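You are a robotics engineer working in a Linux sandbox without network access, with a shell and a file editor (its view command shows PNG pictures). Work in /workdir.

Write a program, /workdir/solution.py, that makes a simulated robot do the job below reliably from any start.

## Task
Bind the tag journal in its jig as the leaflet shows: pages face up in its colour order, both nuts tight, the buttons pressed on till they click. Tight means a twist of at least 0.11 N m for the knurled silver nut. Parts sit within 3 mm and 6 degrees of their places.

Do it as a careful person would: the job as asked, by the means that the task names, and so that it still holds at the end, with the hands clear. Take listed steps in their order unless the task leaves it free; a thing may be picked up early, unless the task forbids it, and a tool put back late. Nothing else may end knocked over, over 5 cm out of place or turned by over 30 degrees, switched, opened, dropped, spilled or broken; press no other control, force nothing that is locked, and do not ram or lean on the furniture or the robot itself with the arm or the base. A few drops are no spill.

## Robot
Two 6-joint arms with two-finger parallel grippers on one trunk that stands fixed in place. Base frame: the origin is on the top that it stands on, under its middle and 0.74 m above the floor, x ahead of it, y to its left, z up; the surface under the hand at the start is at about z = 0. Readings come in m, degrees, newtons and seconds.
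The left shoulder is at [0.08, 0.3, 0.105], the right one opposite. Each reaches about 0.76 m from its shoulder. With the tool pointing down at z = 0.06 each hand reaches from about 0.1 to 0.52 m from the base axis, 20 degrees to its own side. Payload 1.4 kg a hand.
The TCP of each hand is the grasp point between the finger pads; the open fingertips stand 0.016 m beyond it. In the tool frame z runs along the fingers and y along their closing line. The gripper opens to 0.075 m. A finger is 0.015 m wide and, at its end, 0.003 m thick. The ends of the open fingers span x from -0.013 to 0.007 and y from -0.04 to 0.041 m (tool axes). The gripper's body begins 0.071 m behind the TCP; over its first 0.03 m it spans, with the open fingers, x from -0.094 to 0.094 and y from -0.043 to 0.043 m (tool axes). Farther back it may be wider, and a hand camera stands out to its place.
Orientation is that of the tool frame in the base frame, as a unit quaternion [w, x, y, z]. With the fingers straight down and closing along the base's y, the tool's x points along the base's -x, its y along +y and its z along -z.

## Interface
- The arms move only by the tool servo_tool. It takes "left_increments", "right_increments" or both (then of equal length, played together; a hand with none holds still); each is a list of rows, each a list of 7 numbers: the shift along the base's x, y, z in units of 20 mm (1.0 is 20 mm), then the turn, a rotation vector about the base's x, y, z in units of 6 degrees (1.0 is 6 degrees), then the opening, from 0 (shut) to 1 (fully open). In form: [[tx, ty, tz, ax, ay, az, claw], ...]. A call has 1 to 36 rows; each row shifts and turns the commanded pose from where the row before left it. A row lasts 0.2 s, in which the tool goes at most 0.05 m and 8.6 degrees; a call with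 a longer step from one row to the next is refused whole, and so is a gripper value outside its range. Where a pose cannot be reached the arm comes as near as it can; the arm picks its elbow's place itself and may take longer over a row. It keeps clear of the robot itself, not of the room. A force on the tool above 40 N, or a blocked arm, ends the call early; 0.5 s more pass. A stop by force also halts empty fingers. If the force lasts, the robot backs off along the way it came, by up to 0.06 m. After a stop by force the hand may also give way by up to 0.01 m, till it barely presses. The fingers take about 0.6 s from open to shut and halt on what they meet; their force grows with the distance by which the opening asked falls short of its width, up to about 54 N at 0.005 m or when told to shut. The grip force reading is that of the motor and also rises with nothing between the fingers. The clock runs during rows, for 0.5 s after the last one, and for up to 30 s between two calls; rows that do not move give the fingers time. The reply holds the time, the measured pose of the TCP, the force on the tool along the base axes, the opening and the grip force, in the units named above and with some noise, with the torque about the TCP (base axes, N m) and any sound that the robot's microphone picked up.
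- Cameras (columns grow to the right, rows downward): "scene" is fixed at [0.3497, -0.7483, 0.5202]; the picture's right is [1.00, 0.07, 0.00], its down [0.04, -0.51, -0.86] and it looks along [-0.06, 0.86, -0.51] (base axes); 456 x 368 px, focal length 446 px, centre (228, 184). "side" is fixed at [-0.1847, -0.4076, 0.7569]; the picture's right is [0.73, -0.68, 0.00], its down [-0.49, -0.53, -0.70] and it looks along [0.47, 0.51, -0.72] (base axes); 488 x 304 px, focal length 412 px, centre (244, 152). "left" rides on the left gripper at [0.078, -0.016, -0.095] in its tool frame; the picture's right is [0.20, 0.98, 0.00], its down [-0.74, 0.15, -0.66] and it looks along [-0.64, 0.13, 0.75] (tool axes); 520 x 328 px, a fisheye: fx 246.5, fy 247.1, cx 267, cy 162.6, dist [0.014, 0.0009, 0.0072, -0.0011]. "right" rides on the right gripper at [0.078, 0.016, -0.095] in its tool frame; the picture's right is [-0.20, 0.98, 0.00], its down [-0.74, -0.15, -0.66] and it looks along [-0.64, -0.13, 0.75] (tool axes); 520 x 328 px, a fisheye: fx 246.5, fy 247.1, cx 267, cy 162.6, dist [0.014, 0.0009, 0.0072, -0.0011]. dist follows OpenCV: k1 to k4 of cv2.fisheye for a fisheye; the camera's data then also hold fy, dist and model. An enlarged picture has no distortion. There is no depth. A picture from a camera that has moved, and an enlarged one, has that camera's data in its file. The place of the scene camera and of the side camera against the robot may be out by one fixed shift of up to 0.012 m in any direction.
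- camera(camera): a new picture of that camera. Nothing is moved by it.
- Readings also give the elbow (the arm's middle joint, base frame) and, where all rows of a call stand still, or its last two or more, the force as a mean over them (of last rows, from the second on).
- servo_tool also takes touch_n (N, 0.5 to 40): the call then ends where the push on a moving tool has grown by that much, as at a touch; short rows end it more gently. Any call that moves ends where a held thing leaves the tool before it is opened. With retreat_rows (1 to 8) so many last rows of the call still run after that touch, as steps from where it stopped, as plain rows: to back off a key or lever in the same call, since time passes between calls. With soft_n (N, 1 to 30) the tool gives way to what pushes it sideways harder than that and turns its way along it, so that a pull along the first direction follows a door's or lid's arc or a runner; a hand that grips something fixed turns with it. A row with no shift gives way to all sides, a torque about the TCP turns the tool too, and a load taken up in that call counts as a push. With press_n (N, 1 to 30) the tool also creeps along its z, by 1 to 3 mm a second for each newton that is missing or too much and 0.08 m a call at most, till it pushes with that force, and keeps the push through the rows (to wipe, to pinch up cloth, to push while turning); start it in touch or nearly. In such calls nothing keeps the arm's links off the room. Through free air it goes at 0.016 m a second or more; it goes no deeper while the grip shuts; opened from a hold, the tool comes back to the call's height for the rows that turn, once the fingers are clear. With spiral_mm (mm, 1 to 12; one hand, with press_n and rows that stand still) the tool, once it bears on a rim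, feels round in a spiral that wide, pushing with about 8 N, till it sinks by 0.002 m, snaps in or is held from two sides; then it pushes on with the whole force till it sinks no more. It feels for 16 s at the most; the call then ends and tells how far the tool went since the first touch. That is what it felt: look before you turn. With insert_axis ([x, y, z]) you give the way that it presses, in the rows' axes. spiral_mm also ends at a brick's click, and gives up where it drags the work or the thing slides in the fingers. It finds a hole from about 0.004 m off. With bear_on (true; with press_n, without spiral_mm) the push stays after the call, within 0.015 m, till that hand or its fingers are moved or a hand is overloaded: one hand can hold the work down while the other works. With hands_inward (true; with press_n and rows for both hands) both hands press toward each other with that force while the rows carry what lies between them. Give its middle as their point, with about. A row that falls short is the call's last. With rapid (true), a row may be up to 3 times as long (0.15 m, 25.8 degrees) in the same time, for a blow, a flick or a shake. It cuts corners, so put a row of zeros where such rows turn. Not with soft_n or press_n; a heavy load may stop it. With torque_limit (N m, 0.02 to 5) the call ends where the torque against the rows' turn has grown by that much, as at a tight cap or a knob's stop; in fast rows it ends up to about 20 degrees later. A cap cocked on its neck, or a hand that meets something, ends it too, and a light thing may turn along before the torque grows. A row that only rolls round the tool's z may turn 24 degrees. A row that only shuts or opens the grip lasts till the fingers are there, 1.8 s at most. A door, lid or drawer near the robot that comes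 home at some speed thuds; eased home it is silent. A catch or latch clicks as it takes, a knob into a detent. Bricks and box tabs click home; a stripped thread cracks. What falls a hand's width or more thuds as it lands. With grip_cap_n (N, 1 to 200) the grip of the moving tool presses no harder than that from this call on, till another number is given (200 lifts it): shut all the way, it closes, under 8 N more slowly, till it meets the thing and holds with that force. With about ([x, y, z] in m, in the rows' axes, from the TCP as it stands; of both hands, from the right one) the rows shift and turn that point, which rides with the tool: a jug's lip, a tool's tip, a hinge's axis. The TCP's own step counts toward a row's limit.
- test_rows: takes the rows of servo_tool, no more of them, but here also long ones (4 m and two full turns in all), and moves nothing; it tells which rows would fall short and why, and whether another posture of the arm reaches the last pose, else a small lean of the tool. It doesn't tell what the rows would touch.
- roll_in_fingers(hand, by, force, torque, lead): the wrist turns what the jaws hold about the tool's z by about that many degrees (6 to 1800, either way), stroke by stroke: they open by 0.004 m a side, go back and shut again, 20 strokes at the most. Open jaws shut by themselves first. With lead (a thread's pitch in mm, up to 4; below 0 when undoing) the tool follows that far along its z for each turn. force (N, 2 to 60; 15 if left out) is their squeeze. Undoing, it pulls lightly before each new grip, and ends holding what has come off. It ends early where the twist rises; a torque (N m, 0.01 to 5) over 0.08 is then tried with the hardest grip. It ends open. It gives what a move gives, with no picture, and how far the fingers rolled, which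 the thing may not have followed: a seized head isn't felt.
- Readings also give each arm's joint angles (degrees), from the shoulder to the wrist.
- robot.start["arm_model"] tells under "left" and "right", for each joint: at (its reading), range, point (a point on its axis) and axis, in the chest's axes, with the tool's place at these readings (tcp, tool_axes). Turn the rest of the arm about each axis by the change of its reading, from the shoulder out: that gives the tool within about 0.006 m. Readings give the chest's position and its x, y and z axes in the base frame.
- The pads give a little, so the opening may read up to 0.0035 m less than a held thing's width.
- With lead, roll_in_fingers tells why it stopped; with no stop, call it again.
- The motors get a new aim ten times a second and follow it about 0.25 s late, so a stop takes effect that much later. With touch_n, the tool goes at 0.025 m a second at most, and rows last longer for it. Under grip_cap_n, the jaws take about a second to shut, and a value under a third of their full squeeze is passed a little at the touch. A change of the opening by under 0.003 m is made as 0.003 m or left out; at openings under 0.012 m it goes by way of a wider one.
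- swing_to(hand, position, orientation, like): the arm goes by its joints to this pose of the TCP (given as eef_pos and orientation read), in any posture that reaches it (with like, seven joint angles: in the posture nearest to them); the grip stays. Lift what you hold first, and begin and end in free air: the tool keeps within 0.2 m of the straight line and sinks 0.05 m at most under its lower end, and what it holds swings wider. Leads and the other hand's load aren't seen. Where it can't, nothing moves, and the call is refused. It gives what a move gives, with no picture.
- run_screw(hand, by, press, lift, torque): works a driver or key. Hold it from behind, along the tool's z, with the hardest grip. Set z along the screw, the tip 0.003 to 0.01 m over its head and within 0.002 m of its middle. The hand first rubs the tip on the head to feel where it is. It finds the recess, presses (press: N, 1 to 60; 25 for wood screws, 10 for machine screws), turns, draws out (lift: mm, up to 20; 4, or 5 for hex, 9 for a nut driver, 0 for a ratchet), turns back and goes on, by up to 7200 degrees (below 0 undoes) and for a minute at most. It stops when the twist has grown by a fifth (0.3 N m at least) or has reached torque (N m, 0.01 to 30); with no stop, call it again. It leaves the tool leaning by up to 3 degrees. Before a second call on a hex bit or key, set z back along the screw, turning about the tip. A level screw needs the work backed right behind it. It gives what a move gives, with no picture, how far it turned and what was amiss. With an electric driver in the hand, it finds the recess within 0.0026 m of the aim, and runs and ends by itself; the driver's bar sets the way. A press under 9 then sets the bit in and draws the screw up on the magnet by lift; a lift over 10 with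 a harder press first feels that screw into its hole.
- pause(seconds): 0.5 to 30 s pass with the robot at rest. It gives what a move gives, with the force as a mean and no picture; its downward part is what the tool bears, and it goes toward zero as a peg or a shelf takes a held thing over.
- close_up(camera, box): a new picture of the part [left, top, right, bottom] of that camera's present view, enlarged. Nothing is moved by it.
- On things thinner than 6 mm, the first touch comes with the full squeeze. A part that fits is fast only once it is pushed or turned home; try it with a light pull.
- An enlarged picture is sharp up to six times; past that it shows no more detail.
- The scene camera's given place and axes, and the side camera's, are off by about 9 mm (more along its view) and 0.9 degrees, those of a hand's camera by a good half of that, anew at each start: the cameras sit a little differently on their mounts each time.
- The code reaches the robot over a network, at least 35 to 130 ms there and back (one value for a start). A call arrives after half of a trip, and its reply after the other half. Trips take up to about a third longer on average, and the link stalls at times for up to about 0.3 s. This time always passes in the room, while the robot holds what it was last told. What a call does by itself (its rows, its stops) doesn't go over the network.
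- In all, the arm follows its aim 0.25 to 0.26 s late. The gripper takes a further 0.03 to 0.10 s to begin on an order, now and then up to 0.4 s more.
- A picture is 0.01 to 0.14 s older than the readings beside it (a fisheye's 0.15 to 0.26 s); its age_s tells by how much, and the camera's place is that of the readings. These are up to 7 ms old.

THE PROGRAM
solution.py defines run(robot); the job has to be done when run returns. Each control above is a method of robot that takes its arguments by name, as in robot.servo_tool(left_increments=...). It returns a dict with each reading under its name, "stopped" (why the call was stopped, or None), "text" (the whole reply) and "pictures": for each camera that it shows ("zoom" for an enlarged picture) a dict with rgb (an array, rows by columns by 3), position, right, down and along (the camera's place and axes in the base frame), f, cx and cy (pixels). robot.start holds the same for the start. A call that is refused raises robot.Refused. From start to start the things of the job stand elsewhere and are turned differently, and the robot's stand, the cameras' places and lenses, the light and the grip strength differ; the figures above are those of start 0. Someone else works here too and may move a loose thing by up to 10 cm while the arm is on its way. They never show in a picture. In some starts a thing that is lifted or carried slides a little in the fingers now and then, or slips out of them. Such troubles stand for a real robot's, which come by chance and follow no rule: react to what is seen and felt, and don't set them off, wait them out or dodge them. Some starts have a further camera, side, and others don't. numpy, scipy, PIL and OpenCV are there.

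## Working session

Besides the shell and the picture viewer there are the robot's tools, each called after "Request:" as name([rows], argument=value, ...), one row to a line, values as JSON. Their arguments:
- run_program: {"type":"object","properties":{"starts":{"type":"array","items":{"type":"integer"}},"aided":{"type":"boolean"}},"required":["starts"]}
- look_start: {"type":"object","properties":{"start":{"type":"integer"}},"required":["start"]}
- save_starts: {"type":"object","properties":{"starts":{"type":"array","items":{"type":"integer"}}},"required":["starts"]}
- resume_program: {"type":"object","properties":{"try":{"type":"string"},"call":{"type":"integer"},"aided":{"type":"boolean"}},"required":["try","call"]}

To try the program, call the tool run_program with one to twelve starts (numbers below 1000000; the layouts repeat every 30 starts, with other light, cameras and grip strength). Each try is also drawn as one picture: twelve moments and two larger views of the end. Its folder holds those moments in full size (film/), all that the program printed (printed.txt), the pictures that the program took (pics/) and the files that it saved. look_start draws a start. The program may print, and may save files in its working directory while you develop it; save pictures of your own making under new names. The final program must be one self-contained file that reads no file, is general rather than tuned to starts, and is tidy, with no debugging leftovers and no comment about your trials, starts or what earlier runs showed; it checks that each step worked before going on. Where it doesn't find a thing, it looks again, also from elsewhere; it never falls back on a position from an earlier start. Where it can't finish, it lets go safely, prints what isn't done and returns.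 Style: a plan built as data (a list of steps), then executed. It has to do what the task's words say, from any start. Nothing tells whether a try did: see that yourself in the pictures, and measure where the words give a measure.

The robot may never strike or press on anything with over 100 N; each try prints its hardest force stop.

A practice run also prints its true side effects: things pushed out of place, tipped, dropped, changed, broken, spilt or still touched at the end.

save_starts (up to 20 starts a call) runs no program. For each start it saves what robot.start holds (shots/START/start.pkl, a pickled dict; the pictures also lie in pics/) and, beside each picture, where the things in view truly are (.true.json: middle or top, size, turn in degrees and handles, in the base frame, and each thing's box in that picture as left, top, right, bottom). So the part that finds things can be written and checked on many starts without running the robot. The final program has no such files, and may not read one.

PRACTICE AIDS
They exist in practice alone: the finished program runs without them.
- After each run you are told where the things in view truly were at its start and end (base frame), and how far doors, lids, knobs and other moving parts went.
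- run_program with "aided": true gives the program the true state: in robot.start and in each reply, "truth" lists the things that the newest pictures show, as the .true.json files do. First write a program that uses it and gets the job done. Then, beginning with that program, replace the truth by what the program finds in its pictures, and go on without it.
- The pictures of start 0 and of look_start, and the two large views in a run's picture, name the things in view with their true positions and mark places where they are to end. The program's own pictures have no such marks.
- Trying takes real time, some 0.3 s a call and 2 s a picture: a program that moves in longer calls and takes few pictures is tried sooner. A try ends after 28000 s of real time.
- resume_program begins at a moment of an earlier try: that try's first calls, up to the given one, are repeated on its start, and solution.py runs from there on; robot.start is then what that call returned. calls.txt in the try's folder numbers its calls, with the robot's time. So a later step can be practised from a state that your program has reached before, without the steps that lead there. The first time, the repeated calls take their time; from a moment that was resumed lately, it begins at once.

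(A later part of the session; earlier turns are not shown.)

Request:
run_program(starts=[32,33,34,37,46,47,49,51,53,56,58,39], aided=true)

```text
start 32: the program ran to its end; ended at 1913 s after 1142 calls; force stops 0; side effects: none; picture: runs/027_start32/film.png
truly, at the start (base frame, m): black tag page middle [0.243, 0.245, 0.02], turned -90.0 degrees; brown spacer strip middle [0.233, 0.13, 0.019], turned -90.0 degrees; pink tag page middle [0.338, -0.245, 0.02], turned -90.0 degrees; brown spacer strip middle [0.233, 0.074, 0.019], turned -90.0 degrees; cream tag page middle [0.433, 0.095, 0.02], turned -90.0 degrees; brown spacer strip middle [0.233, 0.018, 0.019], turned -90.0 degrees; teal tag page middle [0.338, 0.245, 0.02], turned -90.0 degrees; brown spacer strip middle [0.233, -0.038, 0.019], turned -90.0 degrees; yellow tag page middle [0.338, 0.095, 0.02], turned -90.0 degrees; brown spacer strip middle [0.233, -0.094, 0.019], turned -90.0 degrees; purple tag page middle [0.433, 0.245, 0.02], turned -90.0 degrees; brown spacer strip middle [0.233, -0.15, 0.019], turned -90.0 degrees; red front cover middle [0.433, -0.245, 0.022], turned -90.0 degrees; brass binding bar middle [0.233, -0.23, 0.019], turned -90.0 degrees; knurled silver nut middle [0.164, -0.076, 0.006], turned -64.0 degrees; knurled silver nut middle [0.132, -0.256, 0.006], turned -108.0 degrees
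truly, at the end (base frame, m): black tag page middle [0.348, -0.071, 0.016], turned -90.0 degrees; brown spacer strip middle [0.348, -0.017, 0.017], turned -90.0 degrees; pink tag page middle [0.348, -0.071, 0.021], turned -90.0 degrees; brown spacer strip middle [0.349, -0.018, 0.022], turned -90.0 degrees; cream tag page middle [0.348, -0.07, 0.027], turned -90.0 degrees; brown spacer strip middle [0.349, -0.018, 0.027], turned -90.0 degrees; teal tag page middle [0.349, -0.071, 0.032], turned -90.0 degrees; brown spacer strip middle [0.349, -0.018, 0.033], turned -90.0 degrees; yellow tag page middle [0.349, -0.07, 0.037], turned -90.0 degrees; brown spacer strip middle [0.348, -0.017, 0.038], turned -88.0 degrees; purple tag page middle [0.348, -0.071, 0.043], turned -90.0 degrees; brown spacer strip middle [0.348, -0.018, 0.043], turned -90.0 degrees; red front cover middle [0.348, -0.07, 0.05], turned -90.0 degrees; brass binding bar middle [0.348, -0.016, 0.05], turned -90.0 degrees; knurled silver nut middle [0.33, -0.017, 0.058], turned 61.0 degrees; knurled silver nut middle [0.366, -0.017, 0.057], turned 46.0 degrees
The journal is bound.

start 33: the program ran to its end; ended at 1492 s after 822 calls; force stops 0; side effects: none; picture: runs/027_start33/film.png
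truly, at the start (base frame, m): black tag page middle [0.243, 0.195, 0.02], turned -90.0 degrees; brown spacer strip middle [0.233, 0.08, 0.019], turned -90.0 degrees; pink tag page middle [0.338, -0.295, 0.02], turned -90.0 degrees; brown spacer strip middle [0.233, 0.024, 0.019], turned -90.0 degrees; cream tag page middle [0.433, 0.045, 0.02], turned -90.0 degrees; brown spacer strip middle [0.233, -0.032, 0.019], turned -90.0 degrees; teal tag page middle [0.338, 0.195, 0.02], turned -90.0 degrees; brown spacer strip middle [0.233, -0.088, 0.019], turned -90.0 degrees; yellow tag page middle [0.338, 0.045, 0.02], turned -90.0 degrees; brown spacer strip middle [0.233, -0.144, 0.019], turned -90.0 degrees; purple tag page middle [0.433, 0.195, 0.02], turned -90.0 degrees; brown spacer strip middle [0.233, -0.2, 0.019], turned -90.0 degrees; red front cover middle [0.433, -0.295, 0.022], turned -90.0 degrees; brass binding bar middle [0.233, -0.28, 0.019], turned -90.0 degrees; knurled silver nut middle [0.165, -0.077, 0.006], turned 3.0 degrees; knurled silver nut middle [0.109, -0.183, 0.006], turned 52.0 degrees
truly, at the end (base frame, m): black tag page middle [0.347, -0.12, 0.016], turned -90.0 degrees; brown spacer strip middle [0.347, -0.067, 0.017], turned -90.0 degrees; pink tag page middle [0.347, -0.12, 0.021], turned -90.0 degrees; brown spacer strip middle [0.347, -0.067, 0.022], turned -90.0 degrees; cream tag page middle [0.349, -0.12, 0.027], turned -89.0 degrees; brown spacer strip middle [0.348, -0.067, 0.027], turned -89.0 degrees; teal tag page middle [0.348, -0.12, 0.032], turned -90.0 degrees; brown spacer strip middle [0.348, -0.068, 0.033], turned -89.0 degrees; yellow tag page middle [0.347, -0.121, 0.037], turned -89.0 degrees; brown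 spacer strip middle [0.347, -0.068, 0.038], turned -90.0 degrees; purple tag page middle [0.347, -0.121, 0.043], turned -90.0 degrees; brown spacer strip middle [0.347, -0.067, 0.043], turned -90.0 degrees; red front cover middle [0.347, -0.12, 0.05], turned -90.0 degrees; brass binding bar middle [0.347, -0.066, 0.05], turned -90.0 degrees; knurled silver nut middle [0.329, -0.067, 0.057], turned 138.0 degrees; knurled silver nut middle [0.365, -0.067, 0.058], turned -96.0 degrees
The journal is bound.

start 34: the program ran to its end; ended at 1675 s after 874 calls; force stops 0; side effects: none; picture: runs/027_start34/film.png
truly, at the start (base frame, m): black tag page middle [0.243, 0.295, 0.02], turned -90.0 degrees; brown spacer strip middle [0.233, 0.18, 0.019], turned -90.0 degrees; pink tag page middle [0.338, -0.195, 0.02], turned -90.0 degrees; brown spacer strip middle [0.233, 0.124, 0.019], turned -90.0 degrees; cream tag page middle [0.433, 0.145, 0.02], turned -90.0 degrees; brown spacer strip middle [0.233, 0.068, 0.019], turned -90.0 degrees; teal tag page middle [0.338, 0.295, 0.02], turned -90.0 degrees; brown spacer strip middle [0.233, 0.012, 0.019], turned -90.0 degrees; yellow tag page middle [0.338, 0.145, 0.02], turned -90.0 degrees; brown spacer strip middle [0.233, -0.044, 0.019], turned -90.0 degrees; purple tag page middle [0.433, 0.295, 0.02], turned -90.0 degrees; brown spacer strip middle [0.233, -0.1, 0.019], turned -90.0 degrees; red front cover middle [0.433, -0.195, 0.022], turned -90.0 degrees; brass binding bar middle [0.233, -0.18, 0.019], turned -90.0 degrees; knurled silver nut middle [0.284, -0.422, 0.007], turned 174.0 degrees; knurled silver nut middle [0.219, -0.362, 0.015], turned 78.0 degrees
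truly, at the end (base frame, m): black tag page middle [0.348, -0.019, 0.016], turned -90.0 degrees; pink tag page middle [0.349, -0.02, 0.021], turned -90.0 degrees; brown spacer strip middle [0.349, 0.033, 0.022], turned -90.0 degrees; cream tag page middle [0.349, -0.02, 0.027], turned -90.0 degrees; brown spacer strip middle [0.349, 0.033, 0.027], turned -90.0 degrees; teal tag page middle [0.349, -0.02, 0.032], turned -90.0 degrees; brown spacer strip middle [0.348, 0.033, 0.033], turned -90.0 degrees; yellow tag page middle [0.349, -0.02, 0.037], turned -90.0 degrees; brown spacer strip middle [0.349, 0.033, 0.038], turned -91.0 degrees; purple tag page middle [0.349, -0.02, 0.043], turned -90.0 degrees; brown spacer strip middle [0.349, 0.033, 0.043], turned -90.0 degrees; red front cover middle [0.348, -0.019, 0.05], turned -90.0 degrees; brass binding bar middle [0.348, 0.035, 0.05], turned -91.0 degrees; knurled silver nut middle [0.367, 0.034, 0.057], turned 108.0 degrees; large cream button middle [0.348, -0.058, 0.055], turned -180.0 degrees; small teal button middle [0.348, -0.021, 0.054], turned 120.0 degrees
set on the second nut: no arm can bring the nut from where it lies
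The journal is bound.

start 37: the program ran to its end; ended at 3094 s after 1605 calls; force stops 0; side effects: none; picture: runs/027_start37/film.png
truly, at the start (base frame, m): black tag page middle [0.243, 0.395, 0.02], turned -90.0 degrees; brown spacer strip middle [0.233, 0.28, 0.019], turned -90.0 degrees; pink tag page middle [0.338, -0.095, 0.02], turned -90.0 degrees; brown spacer strip middle [0.233, 0.224, 0.019], turned -90.0 degrees; cream tag page middle [0.433, 0.245, 0.02], turned -90.0 degrees; brown spacer strip middle [0.233, 0.168, 0.019], turned -90.0 degrees; teal tag page middle [0.338, 0.395, 0.02], turned -90.0 degrees; brown spacer strip middle [0.233, 0.112, 0.019], turned -90.0 degrees; yellow tag page middle [0.338, 0.245, 0.02], turned -90.0 degrees; brown spacer strip middle [0.233, 0.056, 0.019], turned -90.0 degrees; purple tag page middle [0.433, 0.395, 0.02], turned -90.0 degrees; brown spacer strip middle [0.233, 0.0, 0.019], turned -90.0 degrees; red front cover middle [0.433, -0.095, 0.022], turned -90.0 degrees; brass binding bar middle [0.233, -0.08, 0.019], turned -90.0 degrees; knurled silver nut middle [0.12, 0.095, 0.006], turned -107.0 degrees; knurled silver nut middle [0.173, -0.16, 0.006], turned 83.0 degrees
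truly, at the end (base frame, m): black tag page middle [0.348, 0.08, 0.016], turned -90.0 degrees; brown spacer strip middle [0.348, 0.134, 0.017], turned -90.0 degrees; pink tag page middle [0.349, 0.08, 0.021], turned -90.0 degrees; brown spacer strip middle [0.349, 0.133, 0.022], turned -90.0 degrees; cream tag page middle [0.348, 0.08, 0.027], turned -90.0 degrees; brown spacer strip middle [0.349, 0.134, 0.027], turned -90.0 degrees; teal tag page middle [0.349, 0.08, 0.032], turned -90.0 degrees; brown spacer strip middle [0.349, 0.133, 0.033], turned -90.0 degrees; yellow tag page middle [0.349, 0.08, 0.037], turned -90.0 degrees; brown spacer strip middle [0.349, 0.133, 0.038], turned -91.0 degrees; purple tag page middle [0.348, 0.08, 0.043], turned -91.0 degrees; brown spacer strip middle [0.349, 0.133, 0.043], turned -91.0 degrees; red front cover middle [0.347, 0.081, 0.05], turned -91.0 degrees; brass binding bar middle [0.348, 0.134, 0.05], turned -91.0 degrees; knurled silver nut middle [0.331, 0.134, 0.057], turned -57.0 degrees; knurled silver nut middle [0.367, 0.134, 0.057], turned 173.0 degrees
find the parts: the right arm did not get where it was to go
press on the teal button: no teal button is to be seen
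press on the teal button: no teal button is to be seen
press on the teal button: the right arm did not get where it was to go
press on the teal button: the right arm did not get where it was to go
press on the teal button: the right arm did not get where it was to go
Not done: press on the teal button; press on the cream button

start 46: the program ran to its end; ended at 1108 s after 622 calls; force stops 0; side effects: none; picture: runs/027_start46/film.png
truly, at the start (base frame, m): black tag page middle [0.243, 0.095, 0.02], turned -90.0 degrees; brown spacer strip middle [0.233, -0.02, 0.019], turned -90.0 degrees; pink tag page middle [0.338, -0.395, 0.02], turned -90.0 degrees; brown spacer strip middle [0.233, -0.076, 0.019], turned -90.0 degrees; cream tag page middle [0.433, -0.055, 0.02], turned -90.0 degrees; brown spacer strip middle [0.233, -0.132, 0.019], turned -90.0 degrees; teal tag page middle [0.338, 0.095, 0.02], turned -90.0 degrees; brown spacer strip middle [0.233, -0.188, 0.019], turned -90.0 degrees; yellow tag page middle [0.338, -0.055, 0.02], turned -90.0 degrees; brown spacer strip middle [0.233, -0.244, 0.019], turned -90.0 degrees; purple tag page middle [0.433, 0.095, 0.02], turned -90.0 degrees; brown spacer strip middle [0.233, -0.3, 0.019], turned -90.0 degrees; red front cover middle [0.433, -0.395, 0.022], turned -90.0 degrees; brass binding bar middle [0.233, -0.38, 0.019], turned -90.0 degrees; knurled silver nut middle [0.173, -0.586, 0.006], turned 9.0 degrees; knurled silver nut middle [0.174, -0.358, 0.009], turned -20.0 degrees
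truly, at the end (base frame, m): black tag page middle [0.348, -0.22, 0.016], turned -90.0 degrees; brown spacer strip middle [0.348, -0.166, 0.017], turned -90.0 degrees; pink tag page middle [0.348, -0.22, 0.021], turned -90.0 degrees; brown spacer strip middle [0.349, -0.166, 0.022], turned -90.0 degrees; cream tag page middle [0.348, -0.22, 0.026], turned -90.0 degrees; brown spacer strip middle [0.349, -0.167, 0.027], turned -90.0 degrees; teal tag page middle [0.348, -0.22, 0.032], turned -91.0 degrees; brown spacer strip middle [0.348, -0.166, 0.033], turned -90.0 degrees; yellow tag page middle [0.348, -0.221, 0.037], turned -91.0 degrees; brown spacer strip middle [0.348, -0.167, 0.038], turned -90.0 degrees; purple tag page middle [0.347, -0.22, 0.043], turned -91.0 degrees; brown spacer strip middle [0.348, -0.167, 0.043], turned -91.0 degrees; red front cover middle [0.349, -0.22, 0.05], turned -90.0 degrees; brass binding bar middle [0.349, -0.166, 0.051], turned 90.0 degrees; knurled silver nut middle [0.173, -0.586, 0.006], turned 9.0 degrees; knurled silver nut middle [0.174, -0.358, 0.009], turned -20.0 degrees
thread the pink page on the posts: the pink page does not sit in the fingers as it should
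thread the pink page on the posts: the pink page slipped out of the fingers
set on the first nut: the fingers did not close on the nut
set on the first nut: the fingers did not close on the nut
set on the first nut: the right arm did not get where it was to go
set on the first nut: the fingers did not close on the nut
set on the first nut: the fingers did not close on the nut
take the hands away: the right arm did not get where it was to go
Not done: set on the first nut; run the first nut down; set on the second nut; tighten the second nut; tighten the first nut; press on the teal button; press on the cream button

start 47: the program ran to its end; ended at 1332 s after 718 calls; force stops 0; side effects: none; picture: runs/027_start47/film.png
truly, at the start (base frame, m): black tag page middle [0.193, 0.245, 0.02], turned -90.0 degrees; brown spacer strip middle [0.183, 0.13, 0.019], turned -90.0 degrees; pink tag page middle [0.288, -0.245, 0.02], turned -90.0 degrees; brown spacer strip middle [0.183, 0.074, 0.019], turned -90.0 degrees; cream tag page middle [0.383, 0.095, 0.02], turned -90.0 degrees; brown spacer strip middle [0.183, 0.018, 0.019], turned -90.0 degrees; teal tag page middle [0.288, 0.245, 0.02], turned -90.0 degrees; brown spacer strip middle [0.183, -0.038, 0.019], turned -90.0 degrees; yellow tag page middle [0.288, 0.095, 0.02], turned -90.0 degrees; brown spacer strip middle [0.183, -0.094, 0.019], turned -90.0 degrees; purple tag page middle [0.383, 0.245, 0.02], turned -90.0 degrees; brown spacer strip middle [0.183, -0.15, 0.019], turned -90.0 degrees; red front cover middle [0.383, -0.245, 0.022], turned -90.0 degrees; brass binding bar middle [0.183, -0.23, 0.019], turned -90.0 degrees; knurled silver nut middle [0.188, -0.404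, 0.015], turned -139.0 degrees; large cream button middle [0.418, -0.451, 0.014], turned -123.0 degrees
truly, at the end (base frame, m): black tag page middle [0.299, -0.07, 0.016], turned -90.0 degrees; brown spacer strip middle [0.298, -0.016, 0.017], turned -90.0 degrees; pink tag page middle [0.298, -0.07, 0.021], turned -90.0 degrees; brown spacer strip middle [0.299, -0.017, 0.022], turned -89.0 degrees; cream tag page middle [0.299, -0.069, 0.026], turned -90.0 degrees; brown spacer strip middle [0.298, -0.016, 0.027], turned -90.0 degrees; teal tag page middle [0.299, -0.069, 0.032], turned -90.0 degrees; brown spacer strip middle [0.299, -0.016, 0.033], turned -90.0 degrees; yellow tag page middle [0.299, -0.069, 0.037], turned -90.0 degrees; brown spacer strip middle [0.299, -0.016, 0.038], turned -90.0 degrees; purple tag page middle [0.299, -0.07, 0.043], turned -90.0 degrees; brown spacer strip middle [0.298, -0.017, 0.043], turned -90.0 degrees; red front cover middle [0.299, -0.069, 0.05], turned -90.0 degrees; brass binding bar middle [0.298, -0.016, 0.051], turned -90.0 degrees; knurled silver nut middle [0.188, -0.404, 0.015], turned -139.0 degrees; large cream button middle [0.418, -0.451, 0.014], turned -123.0 degrees
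set on the first nut: no arm can bring the nut from where it lies
set on the first nut: no arm can bring the nut from where it lies
set on the first nut: no arm can bring the nut from where it lies
set on the first nut: no arm can bring the nut from where it lies
set on the first nut: no arm can bring the nut from where it lies
Not done: set on the first nut; run the first nut down; set on the second nut; tighten the second nut; tighten the first nut; press on the teal button; press on the cream button

start 49: the program ran to its end; ended at 1717 s after 895 calls; force stops 0; side effects: none; picture: runs/027_start49/film.png
truly, at the start (base frame, m): black tag page middle [0.243, 0.295, 0.02], turned -90.0 degrees; brown spacer strip middle [0.233, 0.18, 0.019], turned -90.0 degrees; pink tag page middle [0.338, -0.195, 0.02], turned -90.0 degrees; brown spacer strip middle [0.233, 0.124, 0.019], turned -90.0 degrees; cream tag page middle [0.433, 0.145, 0.02], turned -90.0 degrees; brown spacer strip middle [0.233, 0.068, 0.019], turned -90.0 degrees; teal tag page middle [0.338, 0.295, 0.02], turned -90.0 degrees; brown spacer strip middle [0.233, 0.012, 0.019], turned -90.0 degrees; yellow tag page middle [0.338, 0.145, 0.02], turned -90.0 degrees; brown spacer strip middle [0.233, -0.044, 0.019], turned -90.0 degrees; purple tag page middle [0.433, 0.295, 0.02], turned -90.0 degrees; brown spacer strip middle [0.233, -0.1, 0.019], turned -90.0 degrees; red front cover middle [0.433, -0.195, 0.022], turned -90.0 degrees; brass binding bar middle [0.233, -0.18, 0.019], turned -90.0 degrees; knurled silver nut middle [0.14, -0.22, 0.006], turned -60.0 degrees; knurled silver nut middle [0.196, -0.24, 0.015], turned -9.0 degrees
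truly, at the end (base frame, m): black tag page middle [0.348, -0.019, 0.016], turned -91.0 degrees; brown spacer strip middle [0.349, 0.034, 0.017], turned -91.0 degrees; pink tag page middle [0.347, -0.02, 0.021], turned -91.0 degrees; brown spacer strip middle [0.348, 0.033, 0.022], turned -89.0 degrees; cream tag page middle [0.349, -0.02, 0.026], turned -89.0 degrees; brown spacer strip middle [0.349, 0.033, 0.027], turned -89.0 degrees; teal tag page middle [0.35, -0.02, 0.032], turned -89.0 degrees; brown spacer strip middle [0.349, 0.034, 0.033], turned -89.0 degrees; yellow tag page middle [0.35, -0.02, 0.037], turned -89.0 degrees; brown spacer strip middle [0.349, 0.034, 0.038], turned -89.0 degrees; purple tag page middle [0.349, -0.02, 0.043], turned -89.0 degrees; brown spacer strip middle [0.348, 0.033, 0.044], turned -90.0 degrees; red front cover middle [0.35, -0.02, 0.05], turned -88.0 degrees; brass binding bar middle [0.301, -0.056, 0.028], turned -89.0 degrees; knurled silver nut middle [0.14, -0.22, 0.006], turned -60.0 degrees; knurled silver nut middle [0.196, -0.24, 0.015], turned -9.0 degrees
thread the brass bar on the posts: the brass bar slipped out of the fingers
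thread the brass bar on the posts: no brass bar is to be seen
thread the brass bar on the posts: no brass bar is to be seen
thread the brass bar on the posts: no arm can bring the brass bar from where it lies
thread the brass bar on the posts: no brass bar is to be seen
Not done: thread the brass bar on the posts; set on the first nut; run the first nut down; set on the second nut; tighten the second nut; tighten the first nut; press on the teal button; press on the cream button

start 51: the program ran to its end; ended at 1468 s after 818 calls; force stops 0; side effects: none; picture: runs/027_start51/film.png
truly, at the start (base frame, m): black tag page middle [0.193, 0.345, 0.02], turned -90.0 degrees; brown spacer strip middle [0.183, 0.23, 0.019], turned -90.0 degrees; pink tag page middle [0.288, -0.145, 0.02], turned -90.0 degrees; brown spacer strip middle [0.183, 0.174, 0.019], turned -90.0 degrees; cream tag page middle [0.383, 0.195, 0.02], turned -90.0 degrees; brown spacer strip middle [0.183, 0.118, 0.019], turned -90.0 degrees; teal tag page middle [0.288, 0.345, 0.02], turned -90.0 degrees; brown spacer strip middle [0.183, 0.062, 0.019], turned -90.0 degrees; yellow tag page middle [0.288, 0.195, 0.02], turned -90.0 degrees; brown spacer strip middle [0.183, 0.006, 0.019], turned -90.0 degrees; purple tag page middle [0.383, 0.345, 0.02], turned -90.0 degrees; brown spacer strip middle [0.183, -0.05, 0.019], turned -90.0 degrees; red front cover middle [0.383, -0.145, 0.022], turned -90.0 degrees; brass binding bar middle [0.183, -0.13, 0.019], turned -90.0 degrees; knurled silver nut middle [0.215, -0.255, 0.015], turned -127.0 degrees; knurled silver nut middle [0.137, -0.082, 0.015], turned 138.0 degrees
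truly, at the end (base frame, m): black tag page middle [0.299, 0.03, 0.016], turned -90.0 degrees; brown spacer strip middle [0.299, 0.083, 0.017], turned -90.0 degrees; pink tag page middle [0.298, 0.03, 0.021], turned -90.0 degrees; brown spacer strip middle [0.299, 0.083, 0.022], turned -90.0 degrees; cream tag page middle [0.299, 0.03, 0.027], turned -90.0 degrees; brown spacer strip middle [0.299, 0.083, 0.027], turned -90.0 degrees; teal tag page middle [0.299, 0.03, 0.032], turned -90.0 degrees; brown spacer strip middle [0.299, 0.083, 0.033], turned -90.0 degrees; yellow tag page middle [0.299, 0.029, 0.037], turned -90.0 degrees; brown spacer strip middle [0.299, 0.083, 0.038], turned -91.0 degrees; purple tag page middle [0.298, 0.03, 0.043], turned -91.0 degrees; brown spacer strip middle [0.299, 0.083, 0.043], turned -91.0 degrees; red front cover middle [0.297, 0.03, 0.05], turned -92.0 degrees; brass binding bar middle [0.298, 0.084, 0.05], turned -92.0 degrees; knurled silver nut middle [0.317, 0.083, 0.058], turned 175.0 degrees; knurled silver nut middle [0.281, 0.084, 0.057], turned 16.0 degrees
thread the pink page on the posts: the fingers did not close on the pink page
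The journal is bound.

start 53: the program ran to its end; ended at 2623 s after 1314 calls; force stops 0; side effects: none; picture: runs/027_start53/film.png
truly, at the start (base frame, m): black tag page middle [0.243, 0.195, 0.02], turned -90.0 degrees; brown spacer strip middle [0.233, 0.08, 0.019], turned -90.0 degrees; pink tag page middle [0.338, -0.295, 0.02], turned -90.0 degrees; brown spacer strip middle [0.233, 0.024, 0.019], turned -90.0 degrees; cream tag page middle [0.433, 0.045, 0.02], turned -90.0 degrees; brown spacer strip middle [0.233, -0.032, 0.019], turned -90.0 degrees; teal tag page middle [0.338, 0.195, 0.02], turned -90.0 degrees; brown spacer strip middle [0.233, -0.088, 0.019], turned -90.0 degrees; yellow tag page middle [0.338, 0.045, 0.02], turned -90.0 degrees; brown spacer strip middle [0.233, -0.144, 0.019], turned -90.0 degrees; purple tag page middle [0.433, 0.195, 0.02], turned -90.0 degrees; brown spacer strip middle [0.233, -0.2, 0.019], turned -90.0 degrees; red front cover middle [0.433, -0.295, 0.022], turned -90.0 degrees; brass binding bar middle [0.233, -0.28, 0.019], turned -90.0 degrees; knurled silver nut middle [0.171, -0.12, 0.006], turned -35.0 degrees; knurled silver nut middle [0.167, -0.301, 0.006], turned 146.0 degrees
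truly, at the end (base frame, m): black tag page middle [0.348, -0.12, 0.016], turned -91.0 degrees; brown spacer strip middle [0.348, -0.067, 0.017], turned -91.0 degrees; pink tag page middle [0.349, -0.12, 0.021], turned -89.0 degrees; brown spacer strip middle [0.348, -0.067, 0.022], turned -89.0 degrees; cream tag page middle [0.349, -0.12, 0.027], turned -89.0 degrees; brown spacer strip middle [0.348, -0.067, 0.027], turned -90.0 degrees; teal tag page middle [0.348, -0.12, 0.032], turned -90.0 degrees; brown spacer strip middle [0.349, -0.067, 0.033], turned -90.0 degrees; yellow tag page middle [0.348, -0.121, 0.037], turned -91.0 degrees; brown spacer strip middle [0.348, -0.067, 0.038], turned -91.0 degrees; purple tag page middle [0.348, -0.121, 0.043], turned -91.0 degrees; brown spacer strip middle [0.348, -0.067, 0.043], turned -91.0 degrees; red front cover middle [0.347, -0.12, 0.05], turned -91.0 degrees; brass binding bar middle [0.348, -0.066, 0.05], turned -91.0 degrees; knurled silver nut middle [0.33, -0.066, 0.057], turned 116.0 degrees; knurled silver nut middle [0.366, -0.067, 0.058], turned -61.0 degrees
thread the black page on the posts: the black page does not sit in the fingers as it should
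thread the black page on the posts: the black page slipped out of the fingers
thread the yellow page on the posts: the yellow page slipped out of the fingers
thread the yellow page on the posts: no yellow page is to be seen
thread the yellow page on the posts: no yellow page is to be seen
thread the brass bar on the posts: the brass bar slipped out of the fingers
set on the second nut: the nut does not sit in the fingers as it should
The journal is bound.

start 56: the program ran to its end; ended at 1419 s after 793 calls; force stops 0; side effects: none; picture: runs/027_start56/film.png
truly, at the start (base frame, m): black tag page middle [0.243, 0.345, 0.02], turned -90.0 degrees; brown spacer strip middle [0.233, 0.23, 0.019], turned -90.0 degrees; pink tag page middle [0.338, -0.145, 0.02], turned -90.0 degrees; brown spacer strip middle [0.233, 0.174, 0.019], turned -90.0 degrees; cream tag page middle [0.433, 0.195, 0.02], turned -90.0 degrees; brown spacer strip middle [0.233, 0.118, 0.019], turned -90.0 degrees; teal tag page middle [0.338, 0.345, 0.02], turned -90.0 degrees; brown spacer strip middle [0.233, 0.062, 0.019], turned -90.0 degrees; yellow tag page middle [0.338, 0.195, 0.02], turned -90.0 degrees; brown spacer strip middle [0.233, 0.006, 0.019], turned -90.0 degrees; purple tag page middle [0.433, 0.345, 0.02], turned -90.0 degrees; brown spacer strip middle [0.233, -0.05, 0.019], turned -90.0 degrees; red front cover middle [0.433, -0.145, 0.022], turned -90.0 degrees; brass binding bar middle [0.233, -0.13, 0.019], turned -90.0 degrees; knurled silver nut middle [0.214, -0.177, 0.015], turned 47.0 degrees; knurled silver nut middle [0.118, -0.038, 0.006], turned 144.0 degrees
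truly, at the end (base frame, m): black tag page middle [0.348, 0.03, 0.016], turned -91.0 degrees; brown spacer strip middle [0.349, 0.084, 0.017], turned -91.0 degrees; pink tag page middle [0.348, 0.031, 0.021], turned -91.0 degrees; brown spacer strip middle [0.349, 0.083, 0.022], turned -90.0 degrees; cream tag page middle [0.348, 0.03, 0.027], turned -91.0 degrees; brown spacer strip middle [0.349, 0.084, 0.027], turned -91.0 degrees; teal tag page middle [0.349, 0.03, 0.032], turned -91.0 degrees; brown spacer strip middle [0.348, 0.083, 0.033], turned -91.0 degrees; yellow tag page middle [0.347, 0.03, 0.037], turned -90.0 degrees; brown spacer strip middle [0.348, 0.083, 0.038], turned -92.0 degrees; purple tag page middle [0.347, 0.03, 0.043], turned -91.0 degrees; brown spacer strip middle [0.348, 0.083, 0.043], turned -91.0 degrees; red front cover middle [0.347, 0.031, 0.05], turned -91.0 degrees; brass binding bar middle [0.348, 0.085, 0.05], turned -91.0 degrees; knurled silver nut middle [0.366, 0.084, 0.057], turned -83.0 degrees; knurled silver nut middle [0.33, 0.084, 0.057], turned 162.0 degrees
The journal is bound.

start 58: the program ran to its end; ended at 1790 s after 938 calls; force stops 0; side effects: none; picture: runs/027_start58/film.png
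truly, at the start (base frame, m): black tag page middle [0.243, 0.095, 0.02], turned -90.0 degrees; brown spacer strip middle [0.233, -0.02, 0.019], turned -90.0 degrees; pink tag page middle [0.338, -0.395, 0.02], turned -90.0 degrees; brown spacer strip middle [0.233, -0.076, 0.019], turned -90.0 degrees; cream tag page middle [0.433, -0.055, 0.02], turned -90.0 degrees; brown spacer strip middle [0.233, -0.132, 0.019], turned -90.0 degrees; teal tag page middle [0.338, 0.095, 0.02], turned -90.0 degrees; brown spacer strip middle [0.233, -0.188, 0.019], turned -90.0 degrees; yellow tag page middle [0.338, -0.055, 0.02], turned -90.0 degrees; brown spacer strip middle [0.233, -0.244, 0.019], turned -90.0 degrees; purple tag page middle [0.433, 0.095, 0.02], turned -90.0 degrees; brown spacer strip middle [0.233, -0.3, 0.019], turned -90.0 degrees; red front cover middle [0.433, -0.395, 0.022], turned -90.0 degrees; brass binding bar middle [0.233, -0.38, 0.019], turned -90.0 degrees; knurled silver nut middle [0.282, -0.544, 0.015], turned 95.0 degrees; knurled silver nut middle [0.287, -0.302, 0.015], turned -14.0 degrees
truly, at the end (base frame, m): black tag page middle [0.348, -0.22, 0.016], turned -90.0 degrees; brown spacer strip middle [0.348, -0.167, 0.017], turned -90.0 degrees; pink tag page middle [0.348, -0.221, 0.021], turned -90.0 degrees; brown spacer strip middle [0.348, -0.167, 0.022], turned -91.0 degrees; cream tag page middle [0.348, -0.22, 0.027], turned -91.0 degrees; brown spacer strip middle [0.348, -0.167, 0.027], turned -91.0 degrees; teal tag page middle [0.348, -0.22, 0.032], turned -90.0 degrees; brown spacer strip middle [0.349, -0.167, 0.033], turned -90.0 degrees; yellow tag page middle [0.348, -0.221, 0.037], turned -90.0 degrees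; brown spacer strip middle [0.349, -0.167, 0.038], turned -90.0 degrees; purple tag page middle [0.348, -0.221, 0.043], turned -91.0 degrees; brown spacer strip middle [0.348, -0.167, 0.043], turned 89.0 degrees; red front cover middle [0.348, -0.219, 0.05], turned -90.0 degrees; brass binding bar middle [0.348, -0.166, 0.05], turned 89.0 degrees; knurled silver nut middle [0.367, -0.167, 0.057], turned -146.0 degrees; knurled silver nut middle [0.331, -0.166, 0.057], turned -150.0 degrees
thread the cream page on the posts: the cream page slipped out of the fingers
thread the teal page on the posts: the fingers did not close on the teal page
thread the teal page on the posts: the teal page slipped out of the fingers
thread the spacer on the posts: the spacer does not sit in the fingers as it should
thread the spacer on the posts: the spacer slipped out of the fingers
The journal is bound.

start 39: the program ran to its end; ended at 1506 s after 858 calls; force stops 0; side effects: none; picture: runs/027_start39/film.png
truly, at the start (base frame, m): black tag page middle [0.243, 0.395, 0.02], turned -90.0 degrees; brown spacer strip middle [0.233, 0.28, 0.019], turned -90.0 degrees; pink tag page middle [0.338, -0.095, 0.02], turned -90.0 degrees; brown spacer strip middle [0.233, 0.224, 0.019], turned -90.0 degrees; cream tag page middle [0.433, 0.245, 0.02], turned -90.0 degrees; brown spacer strip middle [0.233, 0.168, 0.019], turned -90.0 degrees; teal tag page middle [0.338, 0.395, 0.02], turned -90.0 degrees; brown spacer strip middle [0.233, 0.112, 0.019], turned -90.0 degrees; yellow tag page middle [0.338, 0.245, 0.02], turned -90.0 degrees; brown spacer strip middle [0.233, 0.056, 0.019], turned -90.0 degrees; purple tag page middle [0.433, 0.395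, 0.02], turned -90.0 degrees; brown spacer strip middle [0.233, 0.0, 0.019], turned -90.0 degrees; red front cover middle [0.433, -0.095, 0.022], turned -90.0 degrees; brass binding bar middle [0.233, -0.08, 0.019], turned -90.0 degrees; knurled silver nut middle [0.148, 0.034, 0.006], turned -101.0 degrees; knurled silver nut middle [0.299, -0.267, 0.015], turned -180.0 degrees
truly, at the end (base frame, m): black tag page middle [0.349, 0.08, 0.016], turned -90.0 degrees; brown spacer strip middle [0.348, 0.133, 0.017], turned -90.0 degrees; pink tag page middle [0.349, 0.08, 0.021], turned -90.0 degrees; brown spacer strip middle [0.348, 0.133, 0.022], turned -90.0 degrees; cream tag page middle [0.349, 0.08, 0.027], turned -89.0 degrees; brown spacer strip middle [0.348, 0.134, 0.027], turned -90.0 degrees; teal tag page middle [0.348, 0.08, 0.032], turned -90.0 degrees; brown spacer strip middle [0.348, 0.133, 0.033], turned -90.0 degrees; yellow tag page middle [0.349, 0.079, 0.037], turned -90.0 degrees; brown spacer strip middle [0.348, 0.133, 0.038], turned -90.0 degrees; purple tag page middle [0.348, 0.079, 0.043], turned -90.0 degrees; brown spacer strip middle [0.348, 0.133, 0.043], turned -90.0 degrees; red front cover middle [0.347, 0.081, 0.05], turned -90.0 degrees; brass binding bar middle [0.348, 0.134, 0.05], turned -90.0 degrees; knurled silver nut middle [0.33, 0.133, 0.058], turned 20.0 degrees; knurled silver nut middle [0.366, 0.134, 0.058], turned -103.0 degrees
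The journal is bound.
```

```bash
cd /workdir && df -h . | tail -1 && ls runs | tail -15 && wc -l src/*.py && ./tr.py 27 | cut -c1-220 | head -150
```

```text
/dev/vda        252G  4.9G   77G   7% /
024_start2
025_start0
026_start2
027_start32
027_start33
027_start34
027_start37
027_start39
027_start46
027_start47
027_start49
027_start51
027_start53
027_start56
027_start58
   198 src/a_core.py
   238 src/b_shapes.py
   184 src/c_vision.py
   130 src/d_belief.py
    89 src/dev_hooks.py
    31 src/dev_rec.py
   169 src/e_arm.py
   363 src/f_bench.py
   133 src/g_reach.py
   348 src/h_job.py
     5 src/state.py
  1888 total
== 027_start32 calls [1142] cpu 128 survey [63] idNone 12 miss 0 rests 0 obsFalse 7 heard ['snap', 'snap']
== 027_start33 calls [822] cpu 130 survey [78] idNone 27 miss 0 rests 0 obsFalse 5 heard ['snap', 'snap']
== 027_start34 calls [874] cpu 161 survey [69] idNone 18 miss 2 rests 1 obsFalse 1 heard ['snap', 'snap']
    [579] set on the second nut: no arm can bring the nut from where it lies
== 027_start37 calls [1605] cpu 753 survey [175] idNone 396 miss 0 rests 0 obsFalse 5 heard []
    [90] find the parts: the right arm did not get where it was to go
    [1026] press on the teal button: no teal button is to be seen
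    [1311] press on the teal button: the right arm did not get where it was to go
    [1605] Not done: press on the teal button; press on the cream button
== 027_start39 calls [858] cpu 107 survey [76] idNone 19 miss 0 rests 1 obsFalse 3 heard ['snap', 'snap']
== 027_start46 calls [622] cpu 206 survey [76] idNone 29 miss 0 rests 1 obsFalse 1 heard []
    [145] thread the pink page on the posts: the pink page does not sit in the fingers as it should
    [147] thread the pink page on the posts: the pink page slipped out of the fingers
    [553] set on the first nut: the fingers did not close on the nut
    [578] set on the first nut: the right arm did not get where it was to go
    [590] set on the first nut: the fingers did not close on the nut
    [615] take the hands away: the right arm did not get where it was to go
    [622] Not done: set on the first nut; run the first nut down; set on the second nut; tighten the second nut; tighten the first nut; press on the teal button; press on th
== 027_start47 calls [718] cpu 416 survey [113] idNone 128 miss 0 rests 0 obsFalse 0 heard []
    FALSE? [684] identify nut [560.2 -198.3 6.5] [0.78, 0.73, 0.66] T[-394,-201,31] y-139 t0
    [684] set on the first nut: no arm can bring the nut from where it lies
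    FALSE? [691] identify nut [547.0 -178.7 6.5] [0.79, 0.76, 0.75] T[-374,-229,27] y-139 t0
    FALSE? [699] identify nut [546.5 -181.3 6.5] [0.77, 0.76, 0.73] T[-374,-227,27] y-139 t0
    FALSE? [707] identify nut [547.3 -179.2 6.5] [0.78, 0.77] T[-349,-221,1] y-139 t0
    FALSE? [715] identify nut [546.4 -178.3 6.5] [0.77, 0.76, 0.69] T[-348,-222,1] y-139 t0
    [718] Not done: set on the first nut; run the first nut down; set on the second nut; tighten the second nut; tighten the first nut; press on the teal button; press on th
== 027_start49 calls [895] cpu 220 survey [53] idNone 119 miss 0 rests 0 obsFalse 0 heard []
    [488] thread the brass bar on the posts: the brass bar slipped out of the fingers
    [614] thread the brass bar on the posts: no brass bar is to be seen
    [767] thread the brass bar on the posts: no arm can bring the brass bar from where it lies
    [893] thread the brass bar on the posts: no brass bar is to be seen
    [895] Not done: thread the brass bar on the posts; set on the first nut; run the first nut down; set on the second nut; tighten the second nut; tighten the first nut; pr
== 027_start51 calls [818] cpu 86 survey [52] idNone 11 miss 0 rests 0 obsFalse 2 heard ['snap', 'snap']
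    [123] thread the pink page on the posts: the fingers did not close on the pink page
== 027_start53 calls [1314] cpu 364 survey [119] idNone 130 miss 3 rests 0 obsFalse 10 heard ['thud stopped', 'snap', 'snap']
    [131] thread the black page on the posts: the black page does not sit in the fingers as it should
    [132] thread the black page on the posts: the black page slipped out of the fingers
    [417] thread the yellow page on the posts: the yellow page slipped out of the fingers
    [553] thread the yellow page on the posts: no yellow page is to be seen
    [891] thread the brass bar on the posts: the brass bar slipped out of the fingers
    [1064] set on the second nut: the nut does not sit in the fingers as it should
== 027_start56 calls [793] cpu 94 survey [52] idNone 11 miss 0 rests 0 obsFalse 1 heard ['snap', 'snap']
== 027_start58 calls [938] cpu 163 survey [79] idNone 35 miss 0 rests 1 obsFalse 5 heard ['snap', 'snap']
    FALSE? [17] identify purple page [410.1 177.3 11.3] [0.92, 0.92] T[20,-29,6] y-90 t0
    FALSE? [25] identify cream page [438.6 23.7 15.7] [0.93, 0.93] T[-5,-26,0] y-90 t0
    [208] thread the cream page on the posts: the cream page slipped out of the fingers
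    [282] thread the teal page on the posts: the fingers did not close on the teal page
    [304] thread the teal page on the posts: the teal page slipped out of the fingers
    [490] thread the spacer on the posts: the spacer does not sit in the fingers as it should
    [492] thread the spacer on the posts: the spacer slipped out of the fingers
```

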